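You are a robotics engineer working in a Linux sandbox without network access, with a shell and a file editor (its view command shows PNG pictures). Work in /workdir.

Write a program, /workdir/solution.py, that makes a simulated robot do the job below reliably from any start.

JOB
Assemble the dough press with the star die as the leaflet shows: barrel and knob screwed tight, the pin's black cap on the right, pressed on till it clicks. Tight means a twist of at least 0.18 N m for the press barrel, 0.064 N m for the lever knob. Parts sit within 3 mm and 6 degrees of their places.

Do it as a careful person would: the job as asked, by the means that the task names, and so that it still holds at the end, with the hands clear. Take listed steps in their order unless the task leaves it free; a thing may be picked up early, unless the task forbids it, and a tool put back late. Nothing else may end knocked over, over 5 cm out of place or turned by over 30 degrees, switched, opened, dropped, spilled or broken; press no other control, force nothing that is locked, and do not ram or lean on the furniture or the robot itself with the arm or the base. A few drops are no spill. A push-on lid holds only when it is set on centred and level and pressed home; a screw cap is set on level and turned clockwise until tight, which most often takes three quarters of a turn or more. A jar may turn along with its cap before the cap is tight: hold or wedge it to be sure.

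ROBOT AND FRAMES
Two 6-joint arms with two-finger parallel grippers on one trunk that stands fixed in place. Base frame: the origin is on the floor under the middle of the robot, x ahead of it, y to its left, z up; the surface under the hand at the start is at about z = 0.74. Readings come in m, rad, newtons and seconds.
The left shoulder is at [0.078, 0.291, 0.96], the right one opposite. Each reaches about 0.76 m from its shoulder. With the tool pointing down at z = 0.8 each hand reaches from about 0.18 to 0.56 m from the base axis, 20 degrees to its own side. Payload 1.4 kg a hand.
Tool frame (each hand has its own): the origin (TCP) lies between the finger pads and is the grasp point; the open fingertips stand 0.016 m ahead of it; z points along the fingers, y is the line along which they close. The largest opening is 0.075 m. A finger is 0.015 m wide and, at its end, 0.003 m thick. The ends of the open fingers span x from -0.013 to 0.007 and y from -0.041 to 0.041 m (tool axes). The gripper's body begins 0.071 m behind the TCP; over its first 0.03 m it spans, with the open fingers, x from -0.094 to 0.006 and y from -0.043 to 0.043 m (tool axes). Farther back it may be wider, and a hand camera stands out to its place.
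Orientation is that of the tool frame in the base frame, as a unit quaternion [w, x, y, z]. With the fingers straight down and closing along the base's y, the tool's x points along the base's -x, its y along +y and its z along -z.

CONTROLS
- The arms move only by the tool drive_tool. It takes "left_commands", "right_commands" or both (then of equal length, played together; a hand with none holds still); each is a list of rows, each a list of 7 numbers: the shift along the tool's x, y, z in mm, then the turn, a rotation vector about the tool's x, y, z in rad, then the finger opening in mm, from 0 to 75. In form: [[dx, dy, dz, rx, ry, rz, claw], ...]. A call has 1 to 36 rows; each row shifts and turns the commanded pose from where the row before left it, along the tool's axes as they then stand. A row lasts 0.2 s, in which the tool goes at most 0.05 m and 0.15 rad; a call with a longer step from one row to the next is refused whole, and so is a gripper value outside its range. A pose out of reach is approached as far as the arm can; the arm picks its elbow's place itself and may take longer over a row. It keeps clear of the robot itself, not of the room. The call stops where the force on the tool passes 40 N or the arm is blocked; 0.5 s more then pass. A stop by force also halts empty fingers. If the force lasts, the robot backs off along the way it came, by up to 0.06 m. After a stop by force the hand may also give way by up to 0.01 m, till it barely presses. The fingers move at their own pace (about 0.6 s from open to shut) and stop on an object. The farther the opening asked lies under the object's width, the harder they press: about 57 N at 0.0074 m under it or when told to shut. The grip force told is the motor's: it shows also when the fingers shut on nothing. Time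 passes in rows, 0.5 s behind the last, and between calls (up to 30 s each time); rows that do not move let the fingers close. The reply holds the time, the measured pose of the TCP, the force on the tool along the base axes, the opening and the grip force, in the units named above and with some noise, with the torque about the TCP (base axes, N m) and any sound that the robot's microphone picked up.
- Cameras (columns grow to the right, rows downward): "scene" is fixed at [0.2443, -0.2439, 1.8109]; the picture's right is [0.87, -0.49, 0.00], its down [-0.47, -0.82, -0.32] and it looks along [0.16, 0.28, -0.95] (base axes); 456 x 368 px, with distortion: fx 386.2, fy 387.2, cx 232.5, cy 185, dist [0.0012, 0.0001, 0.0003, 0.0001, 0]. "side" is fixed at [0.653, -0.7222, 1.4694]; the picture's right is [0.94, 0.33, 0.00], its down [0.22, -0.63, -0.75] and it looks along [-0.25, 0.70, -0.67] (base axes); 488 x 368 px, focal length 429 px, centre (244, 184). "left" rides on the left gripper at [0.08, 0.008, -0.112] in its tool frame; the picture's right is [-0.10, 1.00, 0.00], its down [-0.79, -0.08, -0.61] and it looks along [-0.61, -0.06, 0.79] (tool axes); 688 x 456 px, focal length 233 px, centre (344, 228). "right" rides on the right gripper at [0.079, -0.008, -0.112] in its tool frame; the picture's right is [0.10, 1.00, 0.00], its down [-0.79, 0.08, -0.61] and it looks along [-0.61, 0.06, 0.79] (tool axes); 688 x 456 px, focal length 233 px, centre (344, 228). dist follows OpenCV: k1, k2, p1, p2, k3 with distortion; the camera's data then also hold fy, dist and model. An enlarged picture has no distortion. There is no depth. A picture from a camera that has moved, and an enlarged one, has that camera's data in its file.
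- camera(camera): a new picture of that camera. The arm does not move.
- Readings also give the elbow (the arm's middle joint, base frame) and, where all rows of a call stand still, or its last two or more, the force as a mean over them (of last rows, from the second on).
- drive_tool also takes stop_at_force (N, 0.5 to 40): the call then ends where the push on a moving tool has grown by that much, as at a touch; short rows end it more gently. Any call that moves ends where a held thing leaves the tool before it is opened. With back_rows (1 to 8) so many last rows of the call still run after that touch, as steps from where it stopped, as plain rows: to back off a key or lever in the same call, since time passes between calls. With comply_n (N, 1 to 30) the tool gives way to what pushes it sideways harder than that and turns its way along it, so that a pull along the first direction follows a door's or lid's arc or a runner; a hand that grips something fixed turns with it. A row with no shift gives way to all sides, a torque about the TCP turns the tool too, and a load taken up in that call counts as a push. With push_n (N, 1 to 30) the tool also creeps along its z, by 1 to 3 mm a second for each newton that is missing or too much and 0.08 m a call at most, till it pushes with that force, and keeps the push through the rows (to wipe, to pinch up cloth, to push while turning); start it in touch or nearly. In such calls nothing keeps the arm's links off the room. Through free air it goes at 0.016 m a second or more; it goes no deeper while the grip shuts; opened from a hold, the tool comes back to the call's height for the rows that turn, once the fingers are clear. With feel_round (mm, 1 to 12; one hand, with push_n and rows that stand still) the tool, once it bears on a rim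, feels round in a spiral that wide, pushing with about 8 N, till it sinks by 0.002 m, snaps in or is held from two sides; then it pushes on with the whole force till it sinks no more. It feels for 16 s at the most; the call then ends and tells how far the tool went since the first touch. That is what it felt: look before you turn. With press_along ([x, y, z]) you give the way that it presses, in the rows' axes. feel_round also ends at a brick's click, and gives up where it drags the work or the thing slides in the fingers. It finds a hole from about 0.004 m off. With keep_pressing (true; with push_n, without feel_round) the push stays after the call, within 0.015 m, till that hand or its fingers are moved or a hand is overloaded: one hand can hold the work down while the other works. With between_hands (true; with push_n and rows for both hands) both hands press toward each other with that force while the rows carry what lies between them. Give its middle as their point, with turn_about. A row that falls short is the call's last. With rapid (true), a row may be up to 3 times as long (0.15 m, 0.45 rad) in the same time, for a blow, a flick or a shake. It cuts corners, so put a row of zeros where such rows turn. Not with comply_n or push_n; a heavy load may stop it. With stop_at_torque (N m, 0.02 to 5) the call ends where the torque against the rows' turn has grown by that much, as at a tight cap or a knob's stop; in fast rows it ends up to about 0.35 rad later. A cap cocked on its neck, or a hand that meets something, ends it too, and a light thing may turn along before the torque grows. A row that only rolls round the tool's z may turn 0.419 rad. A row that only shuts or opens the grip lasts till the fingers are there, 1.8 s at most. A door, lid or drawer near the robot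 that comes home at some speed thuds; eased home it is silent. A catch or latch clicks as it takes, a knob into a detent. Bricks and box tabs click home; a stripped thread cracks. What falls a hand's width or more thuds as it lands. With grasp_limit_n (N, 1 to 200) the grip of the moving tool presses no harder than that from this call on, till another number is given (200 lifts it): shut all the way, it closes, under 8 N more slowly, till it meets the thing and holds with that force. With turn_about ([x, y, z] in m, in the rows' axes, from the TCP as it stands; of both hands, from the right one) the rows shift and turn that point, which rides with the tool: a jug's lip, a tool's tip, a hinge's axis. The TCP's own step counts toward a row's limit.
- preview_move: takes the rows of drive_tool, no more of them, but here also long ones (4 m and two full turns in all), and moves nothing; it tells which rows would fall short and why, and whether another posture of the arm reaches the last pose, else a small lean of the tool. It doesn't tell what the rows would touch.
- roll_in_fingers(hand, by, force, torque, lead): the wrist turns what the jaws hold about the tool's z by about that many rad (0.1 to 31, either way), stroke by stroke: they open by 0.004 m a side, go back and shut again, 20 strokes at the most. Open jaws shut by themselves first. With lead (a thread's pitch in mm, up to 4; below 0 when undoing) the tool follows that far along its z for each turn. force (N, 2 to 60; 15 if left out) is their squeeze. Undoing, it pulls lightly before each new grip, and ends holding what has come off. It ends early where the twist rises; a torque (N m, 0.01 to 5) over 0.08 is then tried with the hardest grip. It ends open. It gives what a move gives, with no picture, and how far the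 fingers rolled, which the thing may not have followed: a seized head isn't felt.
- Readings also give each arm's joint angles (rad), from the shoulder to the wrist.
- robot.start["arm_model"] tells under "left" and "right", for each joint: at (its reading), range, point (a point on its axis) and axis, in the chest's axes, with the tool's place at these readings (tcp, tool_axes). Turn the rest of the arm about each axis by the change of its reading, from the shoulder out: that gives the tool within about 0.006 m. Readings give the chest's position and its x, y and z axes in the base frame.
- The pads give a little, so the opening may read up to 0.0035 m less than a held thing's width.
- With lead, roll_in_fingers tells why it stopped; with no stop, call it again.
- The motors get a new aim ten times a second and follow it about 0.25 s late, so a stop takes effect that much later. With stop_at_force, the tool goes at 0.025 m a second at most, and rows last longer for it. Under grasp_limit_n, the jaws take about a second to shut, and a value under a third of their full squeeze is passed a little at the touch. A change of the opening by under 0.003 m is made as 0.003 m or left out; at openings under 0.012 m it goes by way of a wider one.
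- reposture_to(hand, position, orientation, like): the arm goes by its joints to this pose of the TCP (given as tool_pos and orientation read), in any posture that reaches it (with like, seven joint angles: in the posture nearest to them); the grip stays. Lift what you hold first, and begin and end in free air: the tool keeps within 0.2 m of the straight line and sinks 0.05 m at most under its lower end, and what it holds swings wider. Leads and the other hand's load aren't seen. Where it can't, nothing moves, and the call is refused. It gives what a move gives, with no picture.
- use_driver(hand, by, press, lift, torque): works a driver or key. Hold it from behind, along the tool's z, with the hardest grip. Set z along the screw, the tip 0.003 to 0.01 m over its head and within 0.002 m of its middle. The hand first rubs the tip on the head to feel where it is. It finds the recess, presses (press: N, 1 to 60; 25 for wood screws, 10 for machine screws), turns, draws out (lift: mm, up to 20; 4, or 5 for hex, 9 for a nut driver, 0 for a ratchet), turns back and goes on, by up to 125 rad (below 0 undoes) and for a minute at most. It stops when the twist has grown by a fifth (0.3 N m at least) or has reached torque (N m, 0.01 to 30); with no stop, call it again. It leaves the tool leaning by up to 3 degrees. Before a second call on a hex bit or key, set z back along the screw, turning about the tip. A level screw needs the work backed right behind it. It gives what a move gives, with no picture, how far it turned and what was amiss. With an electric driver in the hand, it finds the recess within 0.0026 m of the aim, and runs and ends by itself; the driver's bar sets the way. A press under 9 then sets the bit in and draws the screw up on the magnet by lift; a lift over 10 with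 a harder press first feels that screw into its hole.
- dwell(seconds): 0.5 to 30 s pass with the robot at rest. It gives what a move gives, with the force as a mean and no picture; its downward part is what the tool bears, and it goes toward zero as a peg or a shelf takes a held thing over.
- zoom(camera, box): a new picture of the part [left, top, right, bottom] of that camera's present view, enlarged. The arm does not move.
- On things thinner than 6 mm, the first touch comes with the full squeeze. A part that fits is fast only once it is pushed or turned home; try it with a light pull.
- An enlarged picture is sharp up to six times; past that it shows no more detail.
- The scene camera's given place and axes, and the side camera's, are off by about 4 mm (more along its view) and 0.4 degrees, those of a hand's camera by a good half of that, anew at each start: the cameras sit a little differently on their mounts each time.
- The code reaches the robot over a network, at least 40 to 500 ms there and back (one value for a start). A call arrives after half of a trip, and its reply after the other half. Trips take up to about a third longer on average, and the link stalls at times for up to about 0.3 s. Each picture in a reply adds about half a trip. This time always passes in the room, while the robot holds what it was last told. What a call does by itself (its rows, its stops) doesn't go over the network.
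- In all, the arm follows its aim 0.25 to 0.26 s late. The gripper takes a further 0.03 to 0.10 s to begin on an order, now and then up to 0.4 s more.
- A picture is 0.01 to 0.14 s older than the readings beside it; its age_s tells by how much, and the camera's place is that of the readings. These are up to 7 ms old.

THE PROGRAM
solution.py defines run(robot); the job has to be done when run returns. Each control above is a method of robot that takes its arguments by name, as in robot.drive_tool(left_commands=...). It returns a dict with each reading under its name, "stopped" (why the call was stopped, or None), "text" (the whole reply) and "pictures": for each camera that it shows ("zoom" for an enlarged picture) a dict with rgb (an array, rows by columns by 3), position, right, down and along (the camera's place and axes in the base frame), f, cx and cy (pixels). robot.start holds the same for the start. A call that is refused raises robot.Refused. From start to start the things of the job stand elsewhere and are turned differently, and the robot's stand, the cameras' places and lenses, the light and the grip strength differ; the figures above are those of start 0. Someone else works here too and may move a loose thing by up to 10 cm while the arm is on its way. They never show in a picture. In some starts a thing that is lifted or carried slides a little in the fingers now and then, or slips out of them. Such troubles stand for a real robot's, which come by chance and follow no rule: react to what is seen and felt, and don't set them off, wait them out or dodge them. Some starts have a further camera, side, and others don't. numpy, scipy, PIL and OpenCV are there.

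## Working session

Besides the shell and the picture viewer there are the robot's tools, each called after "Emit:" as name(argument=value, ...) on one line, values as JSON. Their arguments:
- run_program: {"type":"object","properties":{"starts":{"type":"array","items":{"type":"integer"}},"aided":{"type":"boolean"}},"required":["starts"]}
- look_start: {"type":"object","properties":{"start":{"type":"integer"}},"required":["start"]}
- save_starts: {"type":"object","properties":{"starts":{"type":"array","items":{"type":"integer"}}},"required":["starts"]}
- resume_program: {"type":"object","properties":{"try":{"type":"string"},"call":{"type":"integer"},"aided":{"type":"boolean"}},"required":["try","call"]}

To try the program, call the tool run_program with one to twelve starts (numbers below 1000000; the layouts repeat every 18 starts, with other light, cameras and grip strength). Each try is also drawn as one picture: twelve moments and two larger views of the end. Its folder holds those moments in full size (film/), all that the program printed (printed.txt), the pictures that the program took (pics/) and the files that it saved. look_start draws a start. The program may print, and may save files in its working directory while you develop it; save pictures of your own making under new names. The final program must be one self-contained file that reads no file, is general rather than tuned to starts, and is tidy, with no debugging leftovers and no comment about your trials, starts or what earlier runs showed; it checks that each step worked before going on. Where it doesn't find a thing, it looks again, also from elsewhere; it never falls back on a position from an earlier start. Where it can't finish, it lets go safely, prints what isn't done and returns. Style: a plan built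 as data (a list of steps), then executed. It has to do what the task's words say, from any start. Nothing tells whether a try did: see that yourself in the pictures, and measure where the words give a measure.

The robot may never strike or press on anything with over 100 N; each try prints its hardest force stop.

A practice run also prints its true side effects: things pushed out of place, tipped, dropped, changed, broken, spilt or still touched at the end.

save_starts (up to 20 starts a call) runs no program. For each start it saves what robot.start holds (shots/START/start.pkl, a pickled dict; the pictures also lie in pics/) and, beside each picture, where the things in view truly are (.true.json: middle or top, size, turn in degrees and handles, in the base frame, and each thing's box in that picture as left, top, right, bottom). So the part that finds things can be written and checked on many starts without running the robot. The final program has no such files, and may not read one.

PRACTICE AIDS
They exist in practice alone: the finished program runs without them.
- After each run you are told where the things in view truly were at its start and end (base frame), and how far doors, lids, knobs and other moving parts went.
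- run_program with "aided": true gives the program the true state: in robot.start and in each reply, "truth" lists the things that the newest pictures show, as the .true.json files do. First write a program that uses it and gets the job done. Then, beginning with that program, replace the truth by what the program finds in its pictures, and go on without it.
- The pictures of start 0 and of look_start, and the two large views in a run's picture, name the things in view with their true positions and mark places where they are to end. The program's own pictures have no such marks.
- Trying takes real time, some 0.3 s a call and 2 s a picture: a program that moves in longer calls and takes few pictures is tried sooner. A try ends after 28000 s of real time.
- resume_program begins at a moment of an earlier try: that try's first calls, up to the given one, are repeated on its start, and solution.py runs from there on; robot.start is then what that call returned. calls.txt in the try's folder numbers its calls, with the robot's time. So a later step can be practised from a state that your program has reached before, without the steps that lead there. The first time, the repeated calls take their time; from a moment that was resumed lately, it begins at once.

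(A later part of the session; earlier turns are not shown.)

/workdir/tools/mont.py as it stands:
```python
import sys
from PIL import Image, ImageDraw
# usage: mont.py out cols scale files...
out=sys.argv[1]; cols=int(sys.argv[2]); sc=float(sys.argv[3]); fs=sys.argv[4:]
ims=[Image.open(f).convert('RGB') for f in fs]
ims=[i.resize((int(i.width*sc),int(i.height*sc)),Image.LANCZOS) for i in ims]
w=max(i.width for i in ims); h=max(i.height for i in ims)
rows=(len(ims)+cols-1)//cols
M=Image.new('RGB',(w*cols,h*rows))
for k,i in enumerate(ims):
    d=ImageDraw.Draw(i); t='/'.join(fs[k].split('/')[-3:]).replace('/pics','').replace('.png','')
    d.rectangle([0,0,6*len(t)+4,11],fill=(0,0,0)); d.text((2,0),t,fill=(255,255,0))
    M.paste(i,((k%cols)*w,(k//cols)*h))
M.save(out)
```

```bash
cd /workdir && cat > tools/am.py <<'EOF'
import pickle,numpy as np
from scipy.spatial.transform import Rotation as Rot
np.set_printoptions(precision=4,suppress=True,linewidth=150)
for s in [0,1,2,7]:
  st=pickle.load(open(f'shots/{s}/start.pkl','rb'))
  for h in ['left','right']:
    m=st['arm_model'][h]
    P=np.array(m['point']);A=np.array(m['axis']);q=np.array(m['at'])
    T=np.eye(4);T[:3,:3]=np.array(m['tool_axes']).T;T[:3,3]=m['tcp']
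    # to zero config
    def tw(p,a,t):
        M=np.eye(4);M[:3,:3]=Rot.from_rotvec(a/np.linalg.norm(a)*t).as_matrix();M[:3,3]=p-M[:3,:3]@p;return M
    q0=np.array([0,0,0,np.pi/2,0,np.pi/2,0])
    G=np.eye(4);out=[]
    for i in [0,1,3,4,5,6]:
        out.append(np.r_[G[:3,:3]@P[i]+G[:3,3],G[:3,:3]@A[i]])
        G=G@tw(P[i],A[i],q0[i]-q[i])
    print(s,h);
    if s<2: print(np.array(out))
    print((G@T)[:3].ravel())
    print(np.array(st[h+'_tool_pos'])-np.array(m['tcp'])-st['chest position'])
EOF
python3 tools/am.py
```

```text
0 left
[[ 0.06    0.3    -0.0409  0.      0.     -1.    ]
 [ 0.08    0.3     0.      0.      1.      0.    ]
 [ 0.08    0.3     0.264   0.      1.      0.    ]
 [ 0.325   0.3     0.3239  0.      1.     -0.    ]
 [ 0.399   0.3     0.3634  0.0001 -0.      1.    ]
 [ 0.4342  0.3     0.3239 -1.     -0.0001  0.0001]]
[-0.0002 -0.      1.      0.5653 -0.0001  1.      0.0001  0.3    -1.     -0.     -0.0001  0.28  ]
[-0.0001  0.      0.0001]
0 right
[[ 0.06   -0.3    -0.0409  0.      0.      1.    ]
 [ 0.08   -0.3    -0.     -0.      1.      0.    ]
 [ 0.08   -0.3     0.264  -0.      1.      0.    ]
 [ 0.325  -0.2999  0.324  -0.      1.      0.    ]
 [ 0.399  -0.3     0.3634 -0.      0.     -1.    ]
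 [ 0.4343 -0.3     0.3239  1.      0.     -0.    ]]
[-0.0001  0.      1.      0.5653 -0.      1.      0.     -0.3001 -1.     -0.0001 -0.      0.2799]
[-0.      0.0001 -0.0001]
1 left
[[ 0.06    0.3    -0.0409  0.      0.     -1.    ]
 [ 0.08    0.3     0.      0.      1.      0.    ]
 [ 0.08    0.3     0.264   0.      1.      0.    ]
 [ 0.325   0.3     0.324   0.      1.      0.    ]
 [ 0.399   0.3     0.3635 -0.      0.0001  1.    ]
 [ 0.4343  0.3     0.324  -1.      0.      0.0001]]
[-0.      0.      1.      0.5653  0.0001  1.     -0.      0.3    -1.      0.     -0.0001  0.28  ]
[ 0.0001  0.0001 -0.0001]
1 right
[[ 0.06   -0.3    -0.0409  0.      0.      1.    ]
 [ 0.08   -0.2999 -0.      0.      1.      0.    ]
 [ 0.08   -0.3     0.264   0.      1.      0.    ]
 [ 0.325  -0.3     0.324   0.      1.      0.    ]
 [ 0.399  -0.3     0.3635 -0.      0.     -1.    ]
 [ 0.4343 -0.3     0.3239  1.      0.     -0.    ]]
[ 0.      0.      1.      0.5653  0.      1.      0.     -0.3001 -1.      0.     -0.      0.28  ]
[ 0.     -0.0002  0.    ]
2 left
[ 0.0001 -0.      1.      0.5653 -0.0001  1.      0.      0.2999 -1.     -0.0001  0.      0.2801]
[-0.0002  0.0004 -0.0003]
2 right
[ 0.0001 -0.      1.      0.5653  0.      1.      0.     -0.3    -1.      0.      0.0001  0.28  ]
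[-0.0001  0.0003 -0.0001]
7 left
[ 0.      0.0002  1.      0.5653 -0.0001  1.     -0.0002  0.3    -1.     -0.0001 -0.      0.2799]
[-0.0002  0.     -0.0001]
7 right
[-0.     -0.0001  1.      0.5653  0.      1.      0.0001 -0.2999 -1.      0.0001 -0.      0.2801]
[-0.0001  0.      0.0001]
```

```bash
mkdir -p /workdir/src /workdir/exp && cd /workdir && cat > src/a_head.py <<'EOF'
"""Assembles the dough press. Lengths are in millimetres, angles in radians, poses are 4x4 matrices."""
import itertools

import cv2
import numpy as np
from scipy.spatial.transform import Rotation

TABLE_Z = 740.0
EX, EY, EZ = np.eye(3)
DEG = np.pi / 180


class Trouble(Exception):
    """A step did not work."""


# ---------------------------------------------------------------- poses

def unit(v):
    v = np.asarray(v, float)
    return v / np.maximum(np.linalg.norm(v, axis=-1, keepdims=True), 1e-12)


def pose(rotation=None, place=(0, 0, 0)):
    out = np.eye(4)
    if rotation is not None:
        out[:3, :3] = rotation
    out[:3, 3] = place
    return out


def shift(x=0.0, y=0.0, z=0.0):
    return pose(None, (x, y, z))


def turn(axis, angle=1.0):
    return pose(cv2.Rodrigues(np.asarray(axis, float) * angle)[0])


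def invert(a):
    return pose(a[:3, :3].T, -a[:3, :3].T @ a[:3, 3])


def carry(a, points):
    return np.asarray(points, float) @ a[:3, :3].T + a[:3, 3]


def rotvec(a):
    return Rotation.from_matrix(a[:3, :3]).as_rotvec()


def step_pose(v):
    """Pose of a shift v[:3] and a rotation vector v[3:]."""
    return pose(turn(v[3:6])[:3, :3], v[:3])


def step_between(a, b):
    d = invert(a) @ b
    return np.r_[d[:3, 3], rotvec(d)]


def blend(a, b, share):
    return a @ step_pose(step_between(a, b) * share)


def yaw_of(a):
    return np.arctan2(a[1, 0], a[0, 0])


def wrap(angle):
    return (angle + np.pi) % (2 * np.pi) - np.pi


def angle_between(u, v):
    return np.arccos(np.clip(unit(u) @ unit(v), -1, 1))


def swing(u, v):
    """The least rotation that takes direction u to direction v."""
    return turn(unit(np.cross(u, v)), angle_between(u, v))


def on_table(x, y, yaw=0.0):
    return shift(x, y, TABLE_Z) @ turn(EZ, yaw)


def down(yaw=0.0, pitch=0.0, lean=0.0):
    """Tool pointing down with its body toward yaw; pitch swings the fingers that way, lean to the left of it."""
    return turn(EZ, yaw) @ turn(EX, lean) @ turn(EY, np.pi - pitch)
EOF
cat > src/b_kin.py <<'EOF'


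# ---------------------------------------------------------------- arm kinematics

SIDES = {"left": 1, "right": -1}
JOINT_LOW = np.array([-2.55, -1.536, -1.536, -1.536, -1.536, -2.059])
JOINT_HIGH = np.array([2.55, 2.059, 1.483, 1.536, 1.536, 2.059])
JOINT_AXES = np.array([EZ, EY, EY, EY, EZ, EX])
LINKS = np.array([[60, 0, 960], [20, 0, 0], [0, 0, 264], [245, 0, 60], [74, 0, 0], [0, 0, 0]], float)
WRIST_TO_TOOL = pose([[0, 0, 1], [0, 1, 0], [-1, 0, 0]], (166.3, 0, -44.0))


def joint_frames(hand, joints):
    """The frames behind each of the six joints, then the tool."""
    frames, frame = [], shift(y=300 * SIDES[hand])
    for link, axis, angle in zip(LINKS, JOINT_AXES, joints):
        frame = frame @ shift(*link) @ turn(axis, angle)
        frames.append(frame)
    return frames + [frame @ WRIST_TO_TOOL]


def tool_at(hand, joints):
    return joint_frames(hand, joints)[-1]


def joints_for(hand, tool):
    """Joint angles of the elbow-up posture for a tool pose, or None beyond the arm's length."""
    wrist = tool @ invert(WRIST_TO_TOOL)
    x, y, z = wrist[:3, 3] - [60, 300 * SIDES[hand], 960]
    base = np.arctan2(y, x)
    r = turn(EZ, -base)[:3, :3] @ wrist[:3, :3]
    pitch, yaw, roll = np.arctan2(-r[2, 0], r[0, 0]), np.arcsin(np.clip(r[1, 0], -1, 1)), np.arctan2(-r[1, 2], r[1, 1])
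    out, up = np.hypot(x, y) - 20 - 74 * np.cos(pitch), z + 74 * np.sin(pitch)
    upper, fore, span = 264.0, np.hypot(245, 60), np.hypot(out, up)
    if not 60 < span < upper + fore:
        return None
    shoulder = np.arctan2(out, up) - np.arccos((upper ** 2 + span ** 2 - fore ** 2) / (2 * upper * span))
    elbow = np.arccos((span ** 2 - upper ** 2 - fore ** 2) / (2 * upper * fore)) - np.arctan2(245, 60)
    return np.array([base, shoulder, elbow, wrap(pitch - shoulder - elbow), yaw, roll])


def joint_room(joints):
    """How far the nearest joint is from its end; a nearly straight elbow counts as near its end."""
    if joints is None:
        return -1.0
    return min((joints - JOINT_LOW).min(), (JOINT_HIGH - joints).min(), 0.5 * (joints[2] + 1.15))
EOF
cat > tools/build.py <<'EOF'
import sys,glob
# build.py [extra files...]  -> solution.py ; "only=abc" limits the parts
only=[a[5:] for a in sys.argv[1:] if a.startswith('only=')]
out=[a[4:] for a in sys.argv[1:] if a.startswith('out=')]
parts=sorted(glob.glob('/workdir/src/?_*.py'))
if only: parts=[p for p in parts if p.split('/')[-1][0] in only[0]]
txt=''.join(open(p).read() for p in parts)
for f in sys.argv[1:]:
    if '=' not in f: txt+='\n\n'+open(f).read()
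open(out[0] if out else '/workdir/solution.py','w').write(txt)
EOF
cat > tools/lib.py <<'EOF'
import glob
for _p in sorted(glob.glob('/workdir/src/?_*.py')):
    exec(compile(open(_p).read(),_p,'exec'),globals())
np.set_printoptions(precision=2,suppress=True,linewidth=170)
EOF
cat > tools/t1.py <<'EOF'
from lib import *
q=np.array([-0.461,0.129,1.62-np.pi/2,1.382,1.562-np.pi/2,-0.457])
T=tool_at('left',q);print(T,joints_for('left',T)-q)
print('tool down, body outward: joint room by radial distance of TCP from shoulder axis (cols) and z (rows)')
rs=range(150,700,50);print('     ',list(rs))
for pitch in [0,20,45,-20,-45]:
  print('pitch',pitch)
  for z in [750,800,850,900,950,1000,1050]:
    print(z,np.array([joint_room(joints_for('left',shift(60+r,300,z)@down(0,pitch*DEG))) for r in rs]))
print('body inward (yaw 110)')
for z in [750,850,950,1000]:
    print(z,np.array([joint_room(joints_for('left',shift(60+r,300,z)@down(90*DEG,0))) for r in rs]))
EOF
cd tools && python3 t1.py
```

```text
[[ -1.     0.     0.01 291.43]
 [  0.     1.    -0.01 161.74]
 [ -0.01  -0.01  -1.   996.9 ]
 [  0.     0.     0.     1.  ]] [ 0.  0.  0. -0.  0.  0.]
tool down, body outward: joint room by radial distance of TCP from shoulder axis (cols) and z (rows)
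      [150, 200, 250, 300, 350, 400, 450, 500, 550, 600, 650]
pitch 0
750 [ 0.37  0.58  0.8   0.8   0.67  0.51  0.31 -1.   -1.   -1.   -1.  ]
800 [ 0.43  0.63  0.84  0.78  0.65  0.49  0.28 -1.   -1.   -1.   -1.  ]
850 [ 0.54  0.72  0.74  0.68  0.59  0.45  0.22 -1.   -1.   -1.   -1.  ]
900 [ 0.51  0.54  0.53  0.49  0.41  0.28  0.03 -1.   -1.   -1.   -1.  ]
950 [ 0.29  0.33  0.34  0.3   0.22  0.08 -1.   -1.   -1.   -1.   -1.  ]
1000 [ 0.1   0.13  0.14  0.1   0.01 -0.2  -1.   -1.   -1.   -1.   -1.  ]
1050 [-0.1  -0.06 -0.07 -0.12 -0.25 -1.   -1.   -1.   -1.   -1.   -1.  ]
pitch 20
750 [ 0.04  0.23  0.43  0.64  0.87  0.76  0.62  0.46  0.23 -1.   -1.  ]
800 [ 0.14  0.3   0.49  0.69  0.86  0.74  0.6   0.44  0.19 -1.   -1.  ]
850 [ 0.29  0.43  0.59  0.78  0.82  0.7   0.56  0.39  0.11 -1.   -1.  ]
900 [ 0.47  0.59  0.73  0.86  0.76  0.64  0.5   0.31 -1.   -1.   -1.  ]
950 [ 0.47  0.59  0.66  0.69  0.67  0.56  0.41  0.19 -1.   -1.   -1.  ]
1000 [ 0.29  0.39  0.46  0.49  0.48  0.43  0.29 -1.   -1.   -1.   -1.  ]
1050 [ 0.12  0.21  0.26  0.29  0.27  0.2  -0.   -1.   -1.   -1.   -1.  ]
pitch 45
750 [-1.   -1.    0.03  0.23  0.43  0.64  0.87  0.76  0.62  0.46  0.22]
800 [-1.   -1.    0.06  0.25  0.45  0.66  0.87  0.75  0.61  0.45  0.21]
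850 [0.03 0.06 0.17 0.33 0.52 0.72 0.85 0.73 0.59 0.42 0.16]
900 [0.22 0.25 0.33 0.46 0.63 0.82 0.8  0.68 0.54 0.37 0.05]
950 [ 0.36  0.45  0.52  0.63  0.77  0.84  0.74  0.62  0.48  0.28 -1.  ]
1000 [ 0.46  0.66  0.72  0.81  0.84  0.76  0.66  0.54  0.38  0.14 -1.  ]
1050 [ 0.4   0.56  0.69  0.79  0.74  0.66  0.56  0.43  0.24 -1.   -1.  ]
pitch -20
750 [ 0.7   0.83  0.7   0.55  0.37  0.08 -1.   -1.   -1.   -1.   -1.  ]
800 [ 0.72  0.65  0.54  0.41  0.24 -0.04 -1.   -1.   -1.   -1.   -1.  ]
850 [ 0.53  0.47  0.38  0.26  0.1  -0.24 -1.   -1.   -1.   -1.   -1.  ]
900 [ 0.32  0.28  0.2   0.1  -0.07 -1.   -1.   -1.   -1.   -1.   -1.  ]
950 [ 0.11  0.08  0.02 -0.08 -0.27 -1.   -1.   -1.   -1.   -1.   -1.  ]
1000 [-0.09 -0.11 -0.17 -0.29 -1.   -1.   -1.   -1.   -1.   -1.   -1.  ]
1050 [-0.29 -0.31 -0.38 -0.55 -1.   -1.   -1.   -1.   -1.   -1.   -1.  ]
pitch -45
750 [ 0.51  0.35  0.16 -0.08 -1.   -1.   -1.   -1.   -1.   -1.   -1.  ]
800 [ 0.38  0.24  0.07 -0.16 -1.   -1.   -1.   -1.   -1.   -1.   -1.  ]
850 [ 0.23  0.1  -0.05 -0.26 -1.   -1.   -1.   -1.   -1.   -1.   -1.  ]
900 [ 0.06 -0.05 -0.19 -0.4  -1.   -1.   -1.   -1.   -1.   -1.   -1.  ]
950 [-0.11 -0.21 -0.34 -0.57 -1.   -1.   -1.   -1.   -1.   -1.   -1.  ]
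1000 [-0.3  -0.38 -0.52 -0.82 -1.   -1.   -1.   -1.   -1.   -1.   -1.  ]
1050 [-0.49 -0.57 -0.73 -1.   -1.   -1.   -1.   -1.   -1.   -1.   -1.  ]
body inward (yaw 110)
750 [ 0.22  0.41  0.62  0.63  0.61  0.6   0.48  0.27 -1.   -1.   -1.  ]
850 [ 0.42  0.58  0.66  0.63  0.61  0.57  0.42  0.17 -1.   -1.   -1.  ]
950 [ 0.23  0.31  0.34  0.33  0.29  0.2   0.05 -1.   -1.   -1.   -1.  ]
1000 [ 0.04  0.11  0.14  0.13  0.09 -0.01 -0.3  -1.   -1.   -1.   -1.  ]
```

```bash
cd /workdir && cat > exp/e1.py <<'EOF'
import pickle, time
LOG=open('log.txt','w')
def log(*a): print(*a,file=LOG,flush=True)
def read_pose(r,h):
    w,x,y,z=r[h+'_orientation']
    return pose(Rotation.from_quat([x,y,z,w]).as_matrix(),np.array(r[h+'_tool_pos'])*1000)
class A:
    def __init__(s,robot,h):
        s.r=robot;s.h=h;s.aim=read_pose(robot.start,h);s.claw=75
    def go(s,T,claw=None):
        if claw is not None: s.claw=claw
        q0=joints_for(s.h,s.aim);q1=joints_for(s.h,T)
        for n in range(1,37):
            P=[tool_at(s.h,q0+(q1-q0)*k/n) for k in range(n+1)]
            rows=np.array([step_between(a,b) for a,b in zip(P,P[1:])])
            if np.linalg.norm(rows[:,:3],axis=1).max()<45 and np.linalg.norm(rows[:,3:],axis=1).max()<0.14: break
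        r=s.r.drive_tool(**{s.h+'_commands':[list(map(float,x))+[s.claw] for x in rows]+[[0,0,0,0,0,0,s.claw]]})
        s.aim=T; return r
def run(robot):
    t0=time.time()
    rng=np.random.default_rng(0)
    T={t['name']:t for t in robot.start['truth']}
    c=np.array(T['press stand']['centre'])*1000
    D=[]
    for h in ['left','right']:
        a=A(robot,h); home=a.aim; sg=SIDES[h]
        n=0
        while n<9:
            pitch=rng.uniform(-10,50)*DEG; lean=rng.uniform(-30,30)*DEG; yaw=-sg*rng.uniform(-20,80)*DEG
            P=np.array([c[0]+rng.uniform(-220,-60),c[1]+sg*rng.uniform(60,200),rng.uniform(900,1000)])
            if P[1]*sg>330: continue
            G=shift(*P)@down(yaw,pitch,lean)
            if joint_room(joints_for(h,G))<0.15: continue
            camp=carry(G,[80,0,-112]); al=G[:3,:3]@[-0.61,0,0.79]
            if camp[2]<930 or angle_between(al,c-camp)>35*DEG: continue
            v=invert(G)[:3,:3]@(c-camp)
            if np.arctan2(-v[0],v[2])>42*DEG: continue
            r=a.go(G,claw=[75,75,40,75,20,75,75,0,75][n]); p=robot.camera(camera=h)
            n+=1
            D.append(dict(h=h,aim=G,r={k:v for k,v in r.items() if k!='text'},pic=p['pictures'][h]))
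            log(h,n,r['time_s'],r['stopped'],np.round(step_between(G,read_pose(r,h))*[1,1,1,57,57,57],1),r[h+'_force'],r[h+'_torque'],time.time()-t0)
            if n in(2,3,5,8) and h=='left':
                for cam in ['side','scene']:
                    q=robot.start['pictures'][cam]; d=carry(G,[-10,0,-80])/1000-q['position']; z=d@q['along']
                    u=q['cx']+q['f']*(d@q['right'])/z; v=q['cy']+q['f']*(d@q['down'])/z; w=0.16*q['f']/z
                    try:
                        D[-1][cam]=robot.zoom(camera=cam,box=[int(u-w),int(v-w*.8),int(u+w),int(v+w*.8)])['pictures']['zoom']
                    except robot.Refused as e: log(e)
        a.go(shift(250,sg*330,1000)@down(0,10*DEG),75)
    pickle.dump(dict(D=D,start=robot.start),open('data.pkl','wb'))
EOF
python3 tools/build.py exp/e1.py
```

```text
(no output)
```

Emit:
run_program(starts=[0,11,5], aided=true)

```text
start 0: the program ran to its end; ended at 61 s after 46 calls; force stops 0; side effects: none; picture: runs/005_start0/film.png
truly, at the start (base frame, m): press stand middle [0.488, 0.072, 0.837], turned -90.0 degrees; catch dish middle [0.634, 0.193, 0.751], turned 121.0 degrees; star die middle [0.325, -0.003, 0.747], turned 147.0 degrees; press piston middle [0.591, -0.231, 0.777], turned -70.0 degrees; press lever middle [0.308, 0.255, 0.756], turned 178.0 degrees; pivot pin middle [0.418, 0.215, 0.78], turned 63.0 degrees; press barrel middle [0.585, -0.085, 0.766], turned 24.0 degrees; pin cap middle [0.438, -0.214, 0.749], turned -80.0 degrees; lever knob middle [0.456, -0.069, 0.757], turned 126.0 degrees; salt dough tub middle [0.358, -0.38, 0.771], turned -78.0 degrees; pin block middle [0.418, 0.215, 0.762], turned -117.0 degrees; brown carton left bottom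 flap middle [0.323, -0.565, 0.748], turned to 0.0 degrees (shut 90.0, open 0.0); brown carton front bottom flap middle [0.319, -0.595, 0.742], turned to 0.0 degrees (shut 90.0, open 0.0); brown carton left wall middle [0.403, -0.565, 0.748], turned to 2.0 degrees (shut 90.0, open 0.0); play colour box middle [0.483, -0.375, 0.765], turned -97.0 degrees; brown carton middle [0.403, -0.595, 0.742], turned -90.0 degrees
truly, at the end (base frame, m): press stand middle [0.488, 0.072, 0.837], turned -90.0 degrees; catch dish middle [0.634, 0.193, 0.751], turned 121.0 degrees; star die middle [0.325, -0.003, 0.747], turned 147.0 degrees; press piston middle [0.591, -0.231, 0.777], turned -70.0 degrees; press lever middle [0.308, 0.255, 0.756], turned 178.0 degrees; pivot pin middle [0.418, 0.215, 0.78], turned 63.0 degrees; press barrel middle [0.585, -0.085, 0.766], turned 24.0 degrees; pin cap middle [0.438, -0.214, 0.749], turned -80.0 degrees; lever knob middle [0.456, -0.069, 0.757], turned 126.0 degrees; door lever middle [0.089, 0.522, 1.021], turned to -0.0 degrees (shut 0.0, open 40.0); salt dough tub middle [0.358, -0.38, 0.771], turned -78.0 degrees; pin block middle [0.418, 0.215, 0.762], turned -117.0 degrees; noodle die middle [0.328, -0.15, 0.747], turned 90.0 degrees; play colour box middle [0.483, -0.375, 0.765], turned -97.0 degrees; brown carton left bottom flap middle [0.323, -0.565, 0.748], turned to 0.0 degrees (shut 90.0, open 0.0); brown carton left wall middle [0.403, -0.565, 0.748], turned to 2.0 degrees (shut 90.0, open 0.0)
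truly, parts that move: brown carton left bottom flap turns from 90 (shut) to 0 (open) degrees: 0 at the start, 0 to 0 on the way, 0 at the end; brown carton front bottom flap turns from 90 (shut) to 0 (open) degrees: 0 at the start, 0 to 0 on the way, 0 at the end; brown carton left wall turns from 90 (shut) to 0 (open) degrees: 2 at the start, 2 to 2 on the way, 2 at the end; door lever turns from 0 (shut) to 40 (open) degrees: -0 at the start, -0 to -0 on the way, -0 at the end; brown carton left top flap turns from 90 (shut) to 0 (open) degrees: 0 at the start, 0 to 0 on the way, 0 at the end

start 11: the program ran to its end; ended at 67 s after 46 calls; force stops 0; side effects: none; picture: runs/005_start11/film.png
truly, at the start (base frame, m): press stand middle [0.511, 0.023, 0.837], turned -84.0 degrees; catch dish middle [0.385, 0.173, 0.751], turned -62.0 degrees; star die middle [0.34, -0.063, 0.747], turned -60.0 degrees; press piston middle [0.564, -0.326, 0.777], turned 24.0 degrees; press lever middle [0.451, 0.299, 0.756], turned -49.0 degrees; pivot pin middle [0.484, 0.159, 0.78], turned 94.0 degrees; press barrel middle [0.591, -0.108, 0.766], turned 88.0 degrees; pin cap middle [0.418, -0.129, 0.749], turned 172.0 degrees; lever knob middle [0.506, -0.11, 0.757], turned -57.0 degrees; salt dough tub middle [0.408, -0.43, 0.771], turned -78.0 degrees; pin block middle [0.484, 0.159, 0.762], turned -86.0 degrees; brown carton left bottom flap middle [0.373, -0.615, 0.748], turned to 0.0 degrees (shut 90.0, open 0.0); brown carton front bottom flap middle [0.369, -0.645, 0.742], turned to 0.0 degrees (shut 90.0, open 0.0); brown carton left wall middle [0.453, -0.615, 0.748], turned to 2.0 degrees (shut 90.0, open 0.0); play colour box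 middle [0.533, -0.425, 0.765], turned -97.0 degrees; brown carton middle [0.453, -0.645, 0.742], turned -90.0 degrees
truly, at the end (base frame, m): press stand middle [0.511, 0.023, 0.837], turned -84.0 degrees; catch dish middle [0.385, 0.173, 0.751], turned -62.0 degrees; star die middle [0.34, -0.063, 0.747], turned -60.0 degrees; press piston middle [0.564, -0.326, 0.777], turned 24.0 degrees; press lever middle [0.451, 0.299, 0.756], turned -49.0 degrees; pivot pin middle [0.484, 0.159, 0.78], turned 94.0 degrees; press barrel middle [0.591, -0.108, 0.766], turned 88.0 degrees; pin cap middle [0.418, -0.129, 0.749], turned 172.0 degrees; lever knob middle [0.506, -0.11, 0.757], turned -57.0 degrees; door lever middle [0.139, 0.472, 1.021], turned to -0.0 degrees (shut 0.0, open 40.0); salt dough tub middle [0.408, -0.43, 0.771], turned -78.0 degrees; noodle die middle [0.378, -0.2, 0.747], turned 90.0 degrees; pin block middle [0.484, 0.159, 0.762], turned -86.0 degrees; play colour box middle [0.533, -0.425, 0.765], turned -97.0 degrees; brown carton left bottom flap middle [0.373, -0.615, 0.748], turned to 0.0 degrees (shut 90.0, open 0.0); brown carton front bottom flap middle [0.369, -0.645, 0.742], turned to 0.0 degrees (shut 90.0, open 0.0)
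truly, parts that move: brown carton left bottom flap turns from 90 (shut) to 0 (open) degrees: 0 at the start, 0 to 0 on the way, 0 at the end; brown carton front bottom flap turns from 90 (shut) to 0 (open) degrees: 0 at the start, 0 to 0 on the way, 0 at the end; brown carton left wall turns from 90 (shut) to 0 (open) degrees: 2 at the start, 2 to 2 on the way, 2 at the end; door lever turns from 0 (shut) to 40 (open) degrees: -0 at the start, -0 to -0 on the way, -0 at the end; door turns from 0 (shut) to 100 (open) degrees: 0 at the start, 0 to 0 on the way, 0 at the end

start 5: the program ran to its end; ended at 59 s after 46 calls; force stops 0; side effects: none; picture: runs/005_start5/film.png
truly, at the start (base frame, m): press stand middle [0.507, 0.091, 0.837], turned -93.0 degrees; catch dish middle [0.288, 0.168, 0.751], turned 102.0 degrees; star die middle [0.462, -0.161, 0.747], turned 91.0 degrees; press piston middle [0.406, 0.219, 0.777], turned 180.0 degrees; press lever middle [0.346, 0.335, 0.756], turned 97.0 degrees; pivot pin middle [0.515, 0.203, 0.78], turned 117.0 degrees; press barrel middle [0.588, -0.067, 0.766], turned 137.0 degrees; pin cap middle [0.397, -0.178, 0.749], turned -41.0 degrees; lever knob middle [0.466, -0.088, 0.757], turned 25.0 degrees; salt dough tub middle [0.358, -0.38, 0.771], turned -78.0 degrees; brown carton left bottom flap middle [0.323, -0.565, 0.748], turned to 0.0 degrees (shut 90.0, open 0.0); brown carton front bottom flap middle [0.319, -0.595, 0.742], turned to 0.0 degrees (shut 90.0, open 0.0); brown carton left wall middle [0.403, -0.565, 0.748], turned to 2.0 degrees (shut 90.0, open 0.0); brown carton middle [0.403, -0.595, 0.742], turned -90.0 degrees; play colour box middle [0.483, -0.375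, 0.765], turned -97.0 degrees; pin block middle [0.515, 0.203, 0.762], turned -63.0 degrees
truly, at the end (base frame, m): press stand middle [0.507, 0.091, 0.837], turned -93.0 degrees; catch dish middle [0.288, 0.168, 0.751], turned 102.0 degrees; star die middle [0.462, -0.161, 0.747], turned 91.0 degrees; press piston middle [0.406, 0.219, 0.777], turned 180.0 degrees; press lever middle [0.346, 0.335, 0.756], turned 97.0 degrees; pivot pin middle [0.515, 0.203, 0.78], turned 117.0 degrees; press barrel middle [0.588, -0.067, 0.766], turned 137.0 degrees; pin cap middle [0.397, -0.178, 0.749], turned -41.0 degrees; lever knob middle [0.466, -0.088, 0.757], turned 25.0 degrees; door lever middle [0.088, 0.522, 1.021], turned to -0.0 degrees (shut 0.0, open 40.0); salt dough tub middle [0.358, -0.38, 0.771], turned -78.0 degrees; noodle die middle [0.328, -0.15, 0.747], turned 90.0 degrees; play colour box middle [0.483, -0.375, 0.765], turned -97.0 degrees; brown carton left bottom flap middle [0.323, -0.565, 0.748], turned to 0.0 degrees (shut 90.0, open 0.0); brown carton front bottom flap middle [0.319, -0.595, 0.742], turned to 0.0 degrees (shut 90.0, open 0.0); brown carton left wall middle [0.403, -0.565, 0.748], turned to 2.0 degrees (shut 90.0, open 0.0)
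truly, parts that move: brown carton left bottom flap turns from 90 (shut) to 0 (open) degrees: 0 at the start, 0 to 0 on the way, 0 at the end; brown carton front bottom flap turns from 90 (shut) to 0 (open) degrees: 0 at the start, 0 to 0 on the way, 0 at the end; brown carton left wall turns from 90 (shut) to 0 (open) degrees: 2 at the start, 2 to 2 on the way, 2 at the end; door lever turns from 0 (shut) to 40 (open) degrees: -0 at the start, -0 to -0 on the way, -0 at the end; brown carton left top flap turns from 90 (shut) to 0 (open) degrees: 0 at the start, 0 to 0 on the way, 0 at the end
```

```bash
cd /workdir; cat runs/005_start0/log.txt runs/005_start11/log.txt | cut -c1-150; ls -la --time-style=full-iso runs/005*/data.pkl; ls runs/005_start0/pics/*.png
```

```text
left 1 1.9 None [ 2.  -2.1  0.7 -0.1  0.6  0.8] [0.3, -0.7, 1.6] [0.01, 0.01, -0.01] 3.4118666648864746
left 2 5.5 None [ 0.8 -1.9  1.9 -0.3  0.3  0.1] [-1.4, -0.6, -0.4] [-0.02, 0.01, -0.01] 9.418104648590088
-12 is not a number from 0 to 368
left 3 9.5 None [ 3.9  2.9  3.9 -0.4  1.8  0. ] [0.3, 0.3, -0.6] [0.01, 0.05, -0.06] 15.004027605056763
-17 is not a number from 0 to 368
left 4 14.1 None [ 1.4 -2.2 -0.8 -0.3  0.1 -0.2] [-1.8, -0.7, 0.2] [0.02, 0.0, 0.04] 21.913862943649292
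left 5 18.1 None [0.3 0.1 1.5 0.3 1.  0.2] [2.0, 0.0, -0.2] [0.0, 0.03, -0.01] 26.700040578842163
left 6 22.4 None [-0.2  4.8  0.7 -0.6  0.2 -0.9] [1.0, 0.1, 0.5] [0.01, 0.01, 0.03] 33.34657335281372
left 7 25.4 None [-1.  -0.4 -1.8 -0.4 -0.5  0.5] [-2.8, -0.6, -0.4] [-0.02, -0.05, -0.03] 37.37322998046875
left 8 27.3 None [ 0.4 -2.1 -1.6 -0.4 -0.2  0. ] [-1.6, -0.5, 0.9] [-0.02, 0.0, 0.01] 40.14244723320007
left 9 30.5 None [ 0.5 -0.6  2.   0.1  0.7  0.1] [1.0, -0.3, 0.2] [0.0, 0.03, -0.04] 45.54466152191162
right 1 35.8 None [ 5.3 -4.9 -1.1  0.7  0.5  0.1] [-0.5, -0.4, -0.3] [-0.03, -0.02, 0.03] 52.21413850784302
right 2 38.4 None [ 0.  -0.7  0.3 -0.4  0.5  0.6] [1.2, -0.2, 0.2] [-0.01, 0.03, -0.02] 55.8566575050354
right 3 41.1 None [ 1.  -1.8 -1.4 -0.3 -0.1 -0.1] [-1.0, -1.4, -0.8] [0.0, -0.01, 0.05] 59.47505497932434
right 4 44.5 None [-2.4 -3.8  0.8  0.6 -0.2  0.1] [0.8, 0.8, 0.5] [0.01, -0.02, -0.02] 63.93340992927551
right 5 46.6 None [ 5.3  1.2 -1.3 -0.2 -0.4 -0.1] [-0.6, -1.7, -0.7] [0.02, 0.0, 0.04] 67.02541875839233
right 6 50.4 None [ 1.2  1.   1.7 -0.1  0.8 -0.5] [0.8, 1.4, -0.1] [0.03, 0.01, 0.02] 72.00894927978516
right 7 52.6 None [-1.1  0.7  0.3  0.3  0.4  0.2] [0.5, 1.7, -0.3] [-0.02, 0.05, -0.02] 75.1921501159668
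right 8 54.8 None [-2.1 -0.9 -2.6  0.3 -0.3  0.1] [-1.1, 0.3, 0.8] [-0.01, 0.01, -0.04] 78.05699372291565
right 9 57.9 None [ 0.6  0.1 -1.1  0.1 -0.5 -0.7] [-0.9, 0.3, -0.3] [-0.05, 0.0, -0.01] 82.12897968292236
left 1 1.9 None [ 2.  -1.5  0.7  0.3  0.4  0.6] [0.9, -1.1, 0.4] [-0.01, 0.03, -0.03] 3.44106388092041
left 2 5.5 None [ 2.2 -1.2  0.5 -0.3  0.3  0.1] [-1.9, -0.4, -0.1] [0.02, -0.01, 0.04] 9.252206087112427
-6 is not a number from 0 to 368
left 3 10.1 None [-0.3  1.6  1.   0.3 -0.1 -0.1] [-0.6, 1.7, -0.5] [0.0, 0.0, -0.02] 15.237722635269165
-13 is not a number from 0 to 368
left 4 15.2 None [-0.6 -2.7  0.1 -0.5  0.3 -0. ] [-1.7, 1.5, -1.4] [0.01, 0.01, 0.08] 22.265612363815308
left 5 19.4 None [-0.   1.9  1.8 -0.2  0.5  0.4] [0.9, 0.8, 0.0] [0.0, 0.01, 0.04] 27.59570574760437
left 6 24.3 None [-0.8  2.4  1.7 -0.5  0.1 -0.6] [0.8, -0.9, 0.2] [0.02, 0.0, 0.06] 34.09886693954468
left 7 27.4 None [ 0.8 -0.6 -1.7 -0.1 -0.2  0.9] [-1.1, -0.2, -0.5] [0.0, -0.01, 0.02] 38.505502700805664
left 8 29.6 None [ 0.9 -2.8 -3.2 -0.4 -0.6 -0.2] [-1.8, 0.8, -1.0] [0.03, -0.01, 0.03] 41.64361214637756
left 9 33.3 None [-1.7 -0.2  1.1 -0.   0.7 -0. ] [1.1, -0.1, 0.5] [-0.04, 0.03, 0.0] 47.206207036972046
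right 1 39.1 None [ 2.7 -2.1 -1.   0.6  0.3  0.1] [-1.4, -0.5, -0.8] [-0.03, -0.03, -0.01] 54.04790925979614
right 2 41.9 None [ 0.4 -0.8  1.8 -0.2  0.3  0.7] [0.3, 0.2, 0.1] [0.04, 0.04, 0.04] 57.88663411140442
right 3 44.9 None [-0.4 -1.7  0.3 -0.3  0.1 -0.3] [-0.6, -1.3, -0.6] [-0.04, 0.02, 0.02] 61.59106469154358
right 4 48.5 None [-1.9 -3.2 -0.1  0.5 -0.1 -0.3] [-0.4, 1.1, -0.2] [0.01, 0.02, -0.02] 66.45724821090698
right 5 51.0 None [ 3.7  1.5  0.2 -0.1 -0.6 -0.2] [-2.4, -1.7, -0.1] [0.02, -0.02, 0.0] 69.62564706802368
right 6 55.0 None [-0.3  1.1  2.   0.1  0.9 -0.8] [1.0, 0.1, 1.2] [-0.05, 0.06, 0.0] 74.75084376335144
right 7 57.5 None [-0.8 -0.4  0.6  0.2  0.7 -0. ] [0.5, 1.8, 2.2] [0.0, 0.01, -0.03] 77.69515585899353
right 8 59.9 None [-3.5 -0.7 -1.8  0.3  0.   0.3] [0.4, 0.0, 0.0] [0.0, 0.03, 0.0] 80.80933976173401
right 9 63.3 None [ 0.1 -1.9 -0.   0.3 -0.4 -0.6] [-1.6, -1.8, -1.1] [-0.01, -0.03, 0.0] 84.94022870063782
-rw-r--r-- 1 agent agent 23066095 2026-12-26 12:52:29.086465145 +0000 runs/005_start0/data.pkl
-rw-r--r-- 1 agent agent 23067711 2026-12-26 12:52:31.922465281 +0000 runs/005_start11/data.pkl
-rw-r--r-- 1 agent agent 21534428 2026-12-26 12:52:26.110465003 +0000 runs/005_start5/data.pkl
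runs/005_start0/pics/000_left.png
runs/005_start0/pics/000_right.png
runs/005_start0/pics/000_scene.png
runs/005_start0/pics/000_side.png
runs/005_start0/pics/002_left.png
runs/005_start0/pics/005_left.png
runs/005_start0/pics/006_zoom.png
runs/005_start0/pics/008_left.png
runs/005_start0/pics/009_zoom.png
runs/005_start0/pics/012_left.png
runs/005_start0/pics/014_left.png
runs/005_start0/pics/015_zoom.png
runs/005_start0/pics/016_zoom.png
runs/005_start0/pics/019_left.png
runs/005_start0/pics/021_left.png
runs/005_start0/pics/023_left.png
runs/005_start0/pics/025_zoom.png
runs/005_start0/pics/026_zoom.png
runs/005_start0/pics/028_left.png
runs/005_start0/pics/032_right.png
runs/005_start0/pics/035_right.png
runs/005_start0/pics/037_right.png
runs/005_start0/pics/040_right.png
runs/005_start0/pics/042_right.png
runs/005_start0/pics/045_right.png
runs/005_start0/pics/047_right.png
runs/005_start0/pics/049_right.png
runs/005_start0/pics/052_right.png
```

```bash
cd /workdir && R=runs/005_start0/pics; python3 tools/mont.py view/a.png 2 1.0 $R/{002,008,014,023}_left.png $R/{035,045}_right.png; python3 tools/mont.py view/b.png 3 1.05 $R/{006,009,015,016,025,026}_zoom.png
```

```text
(no output)
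```

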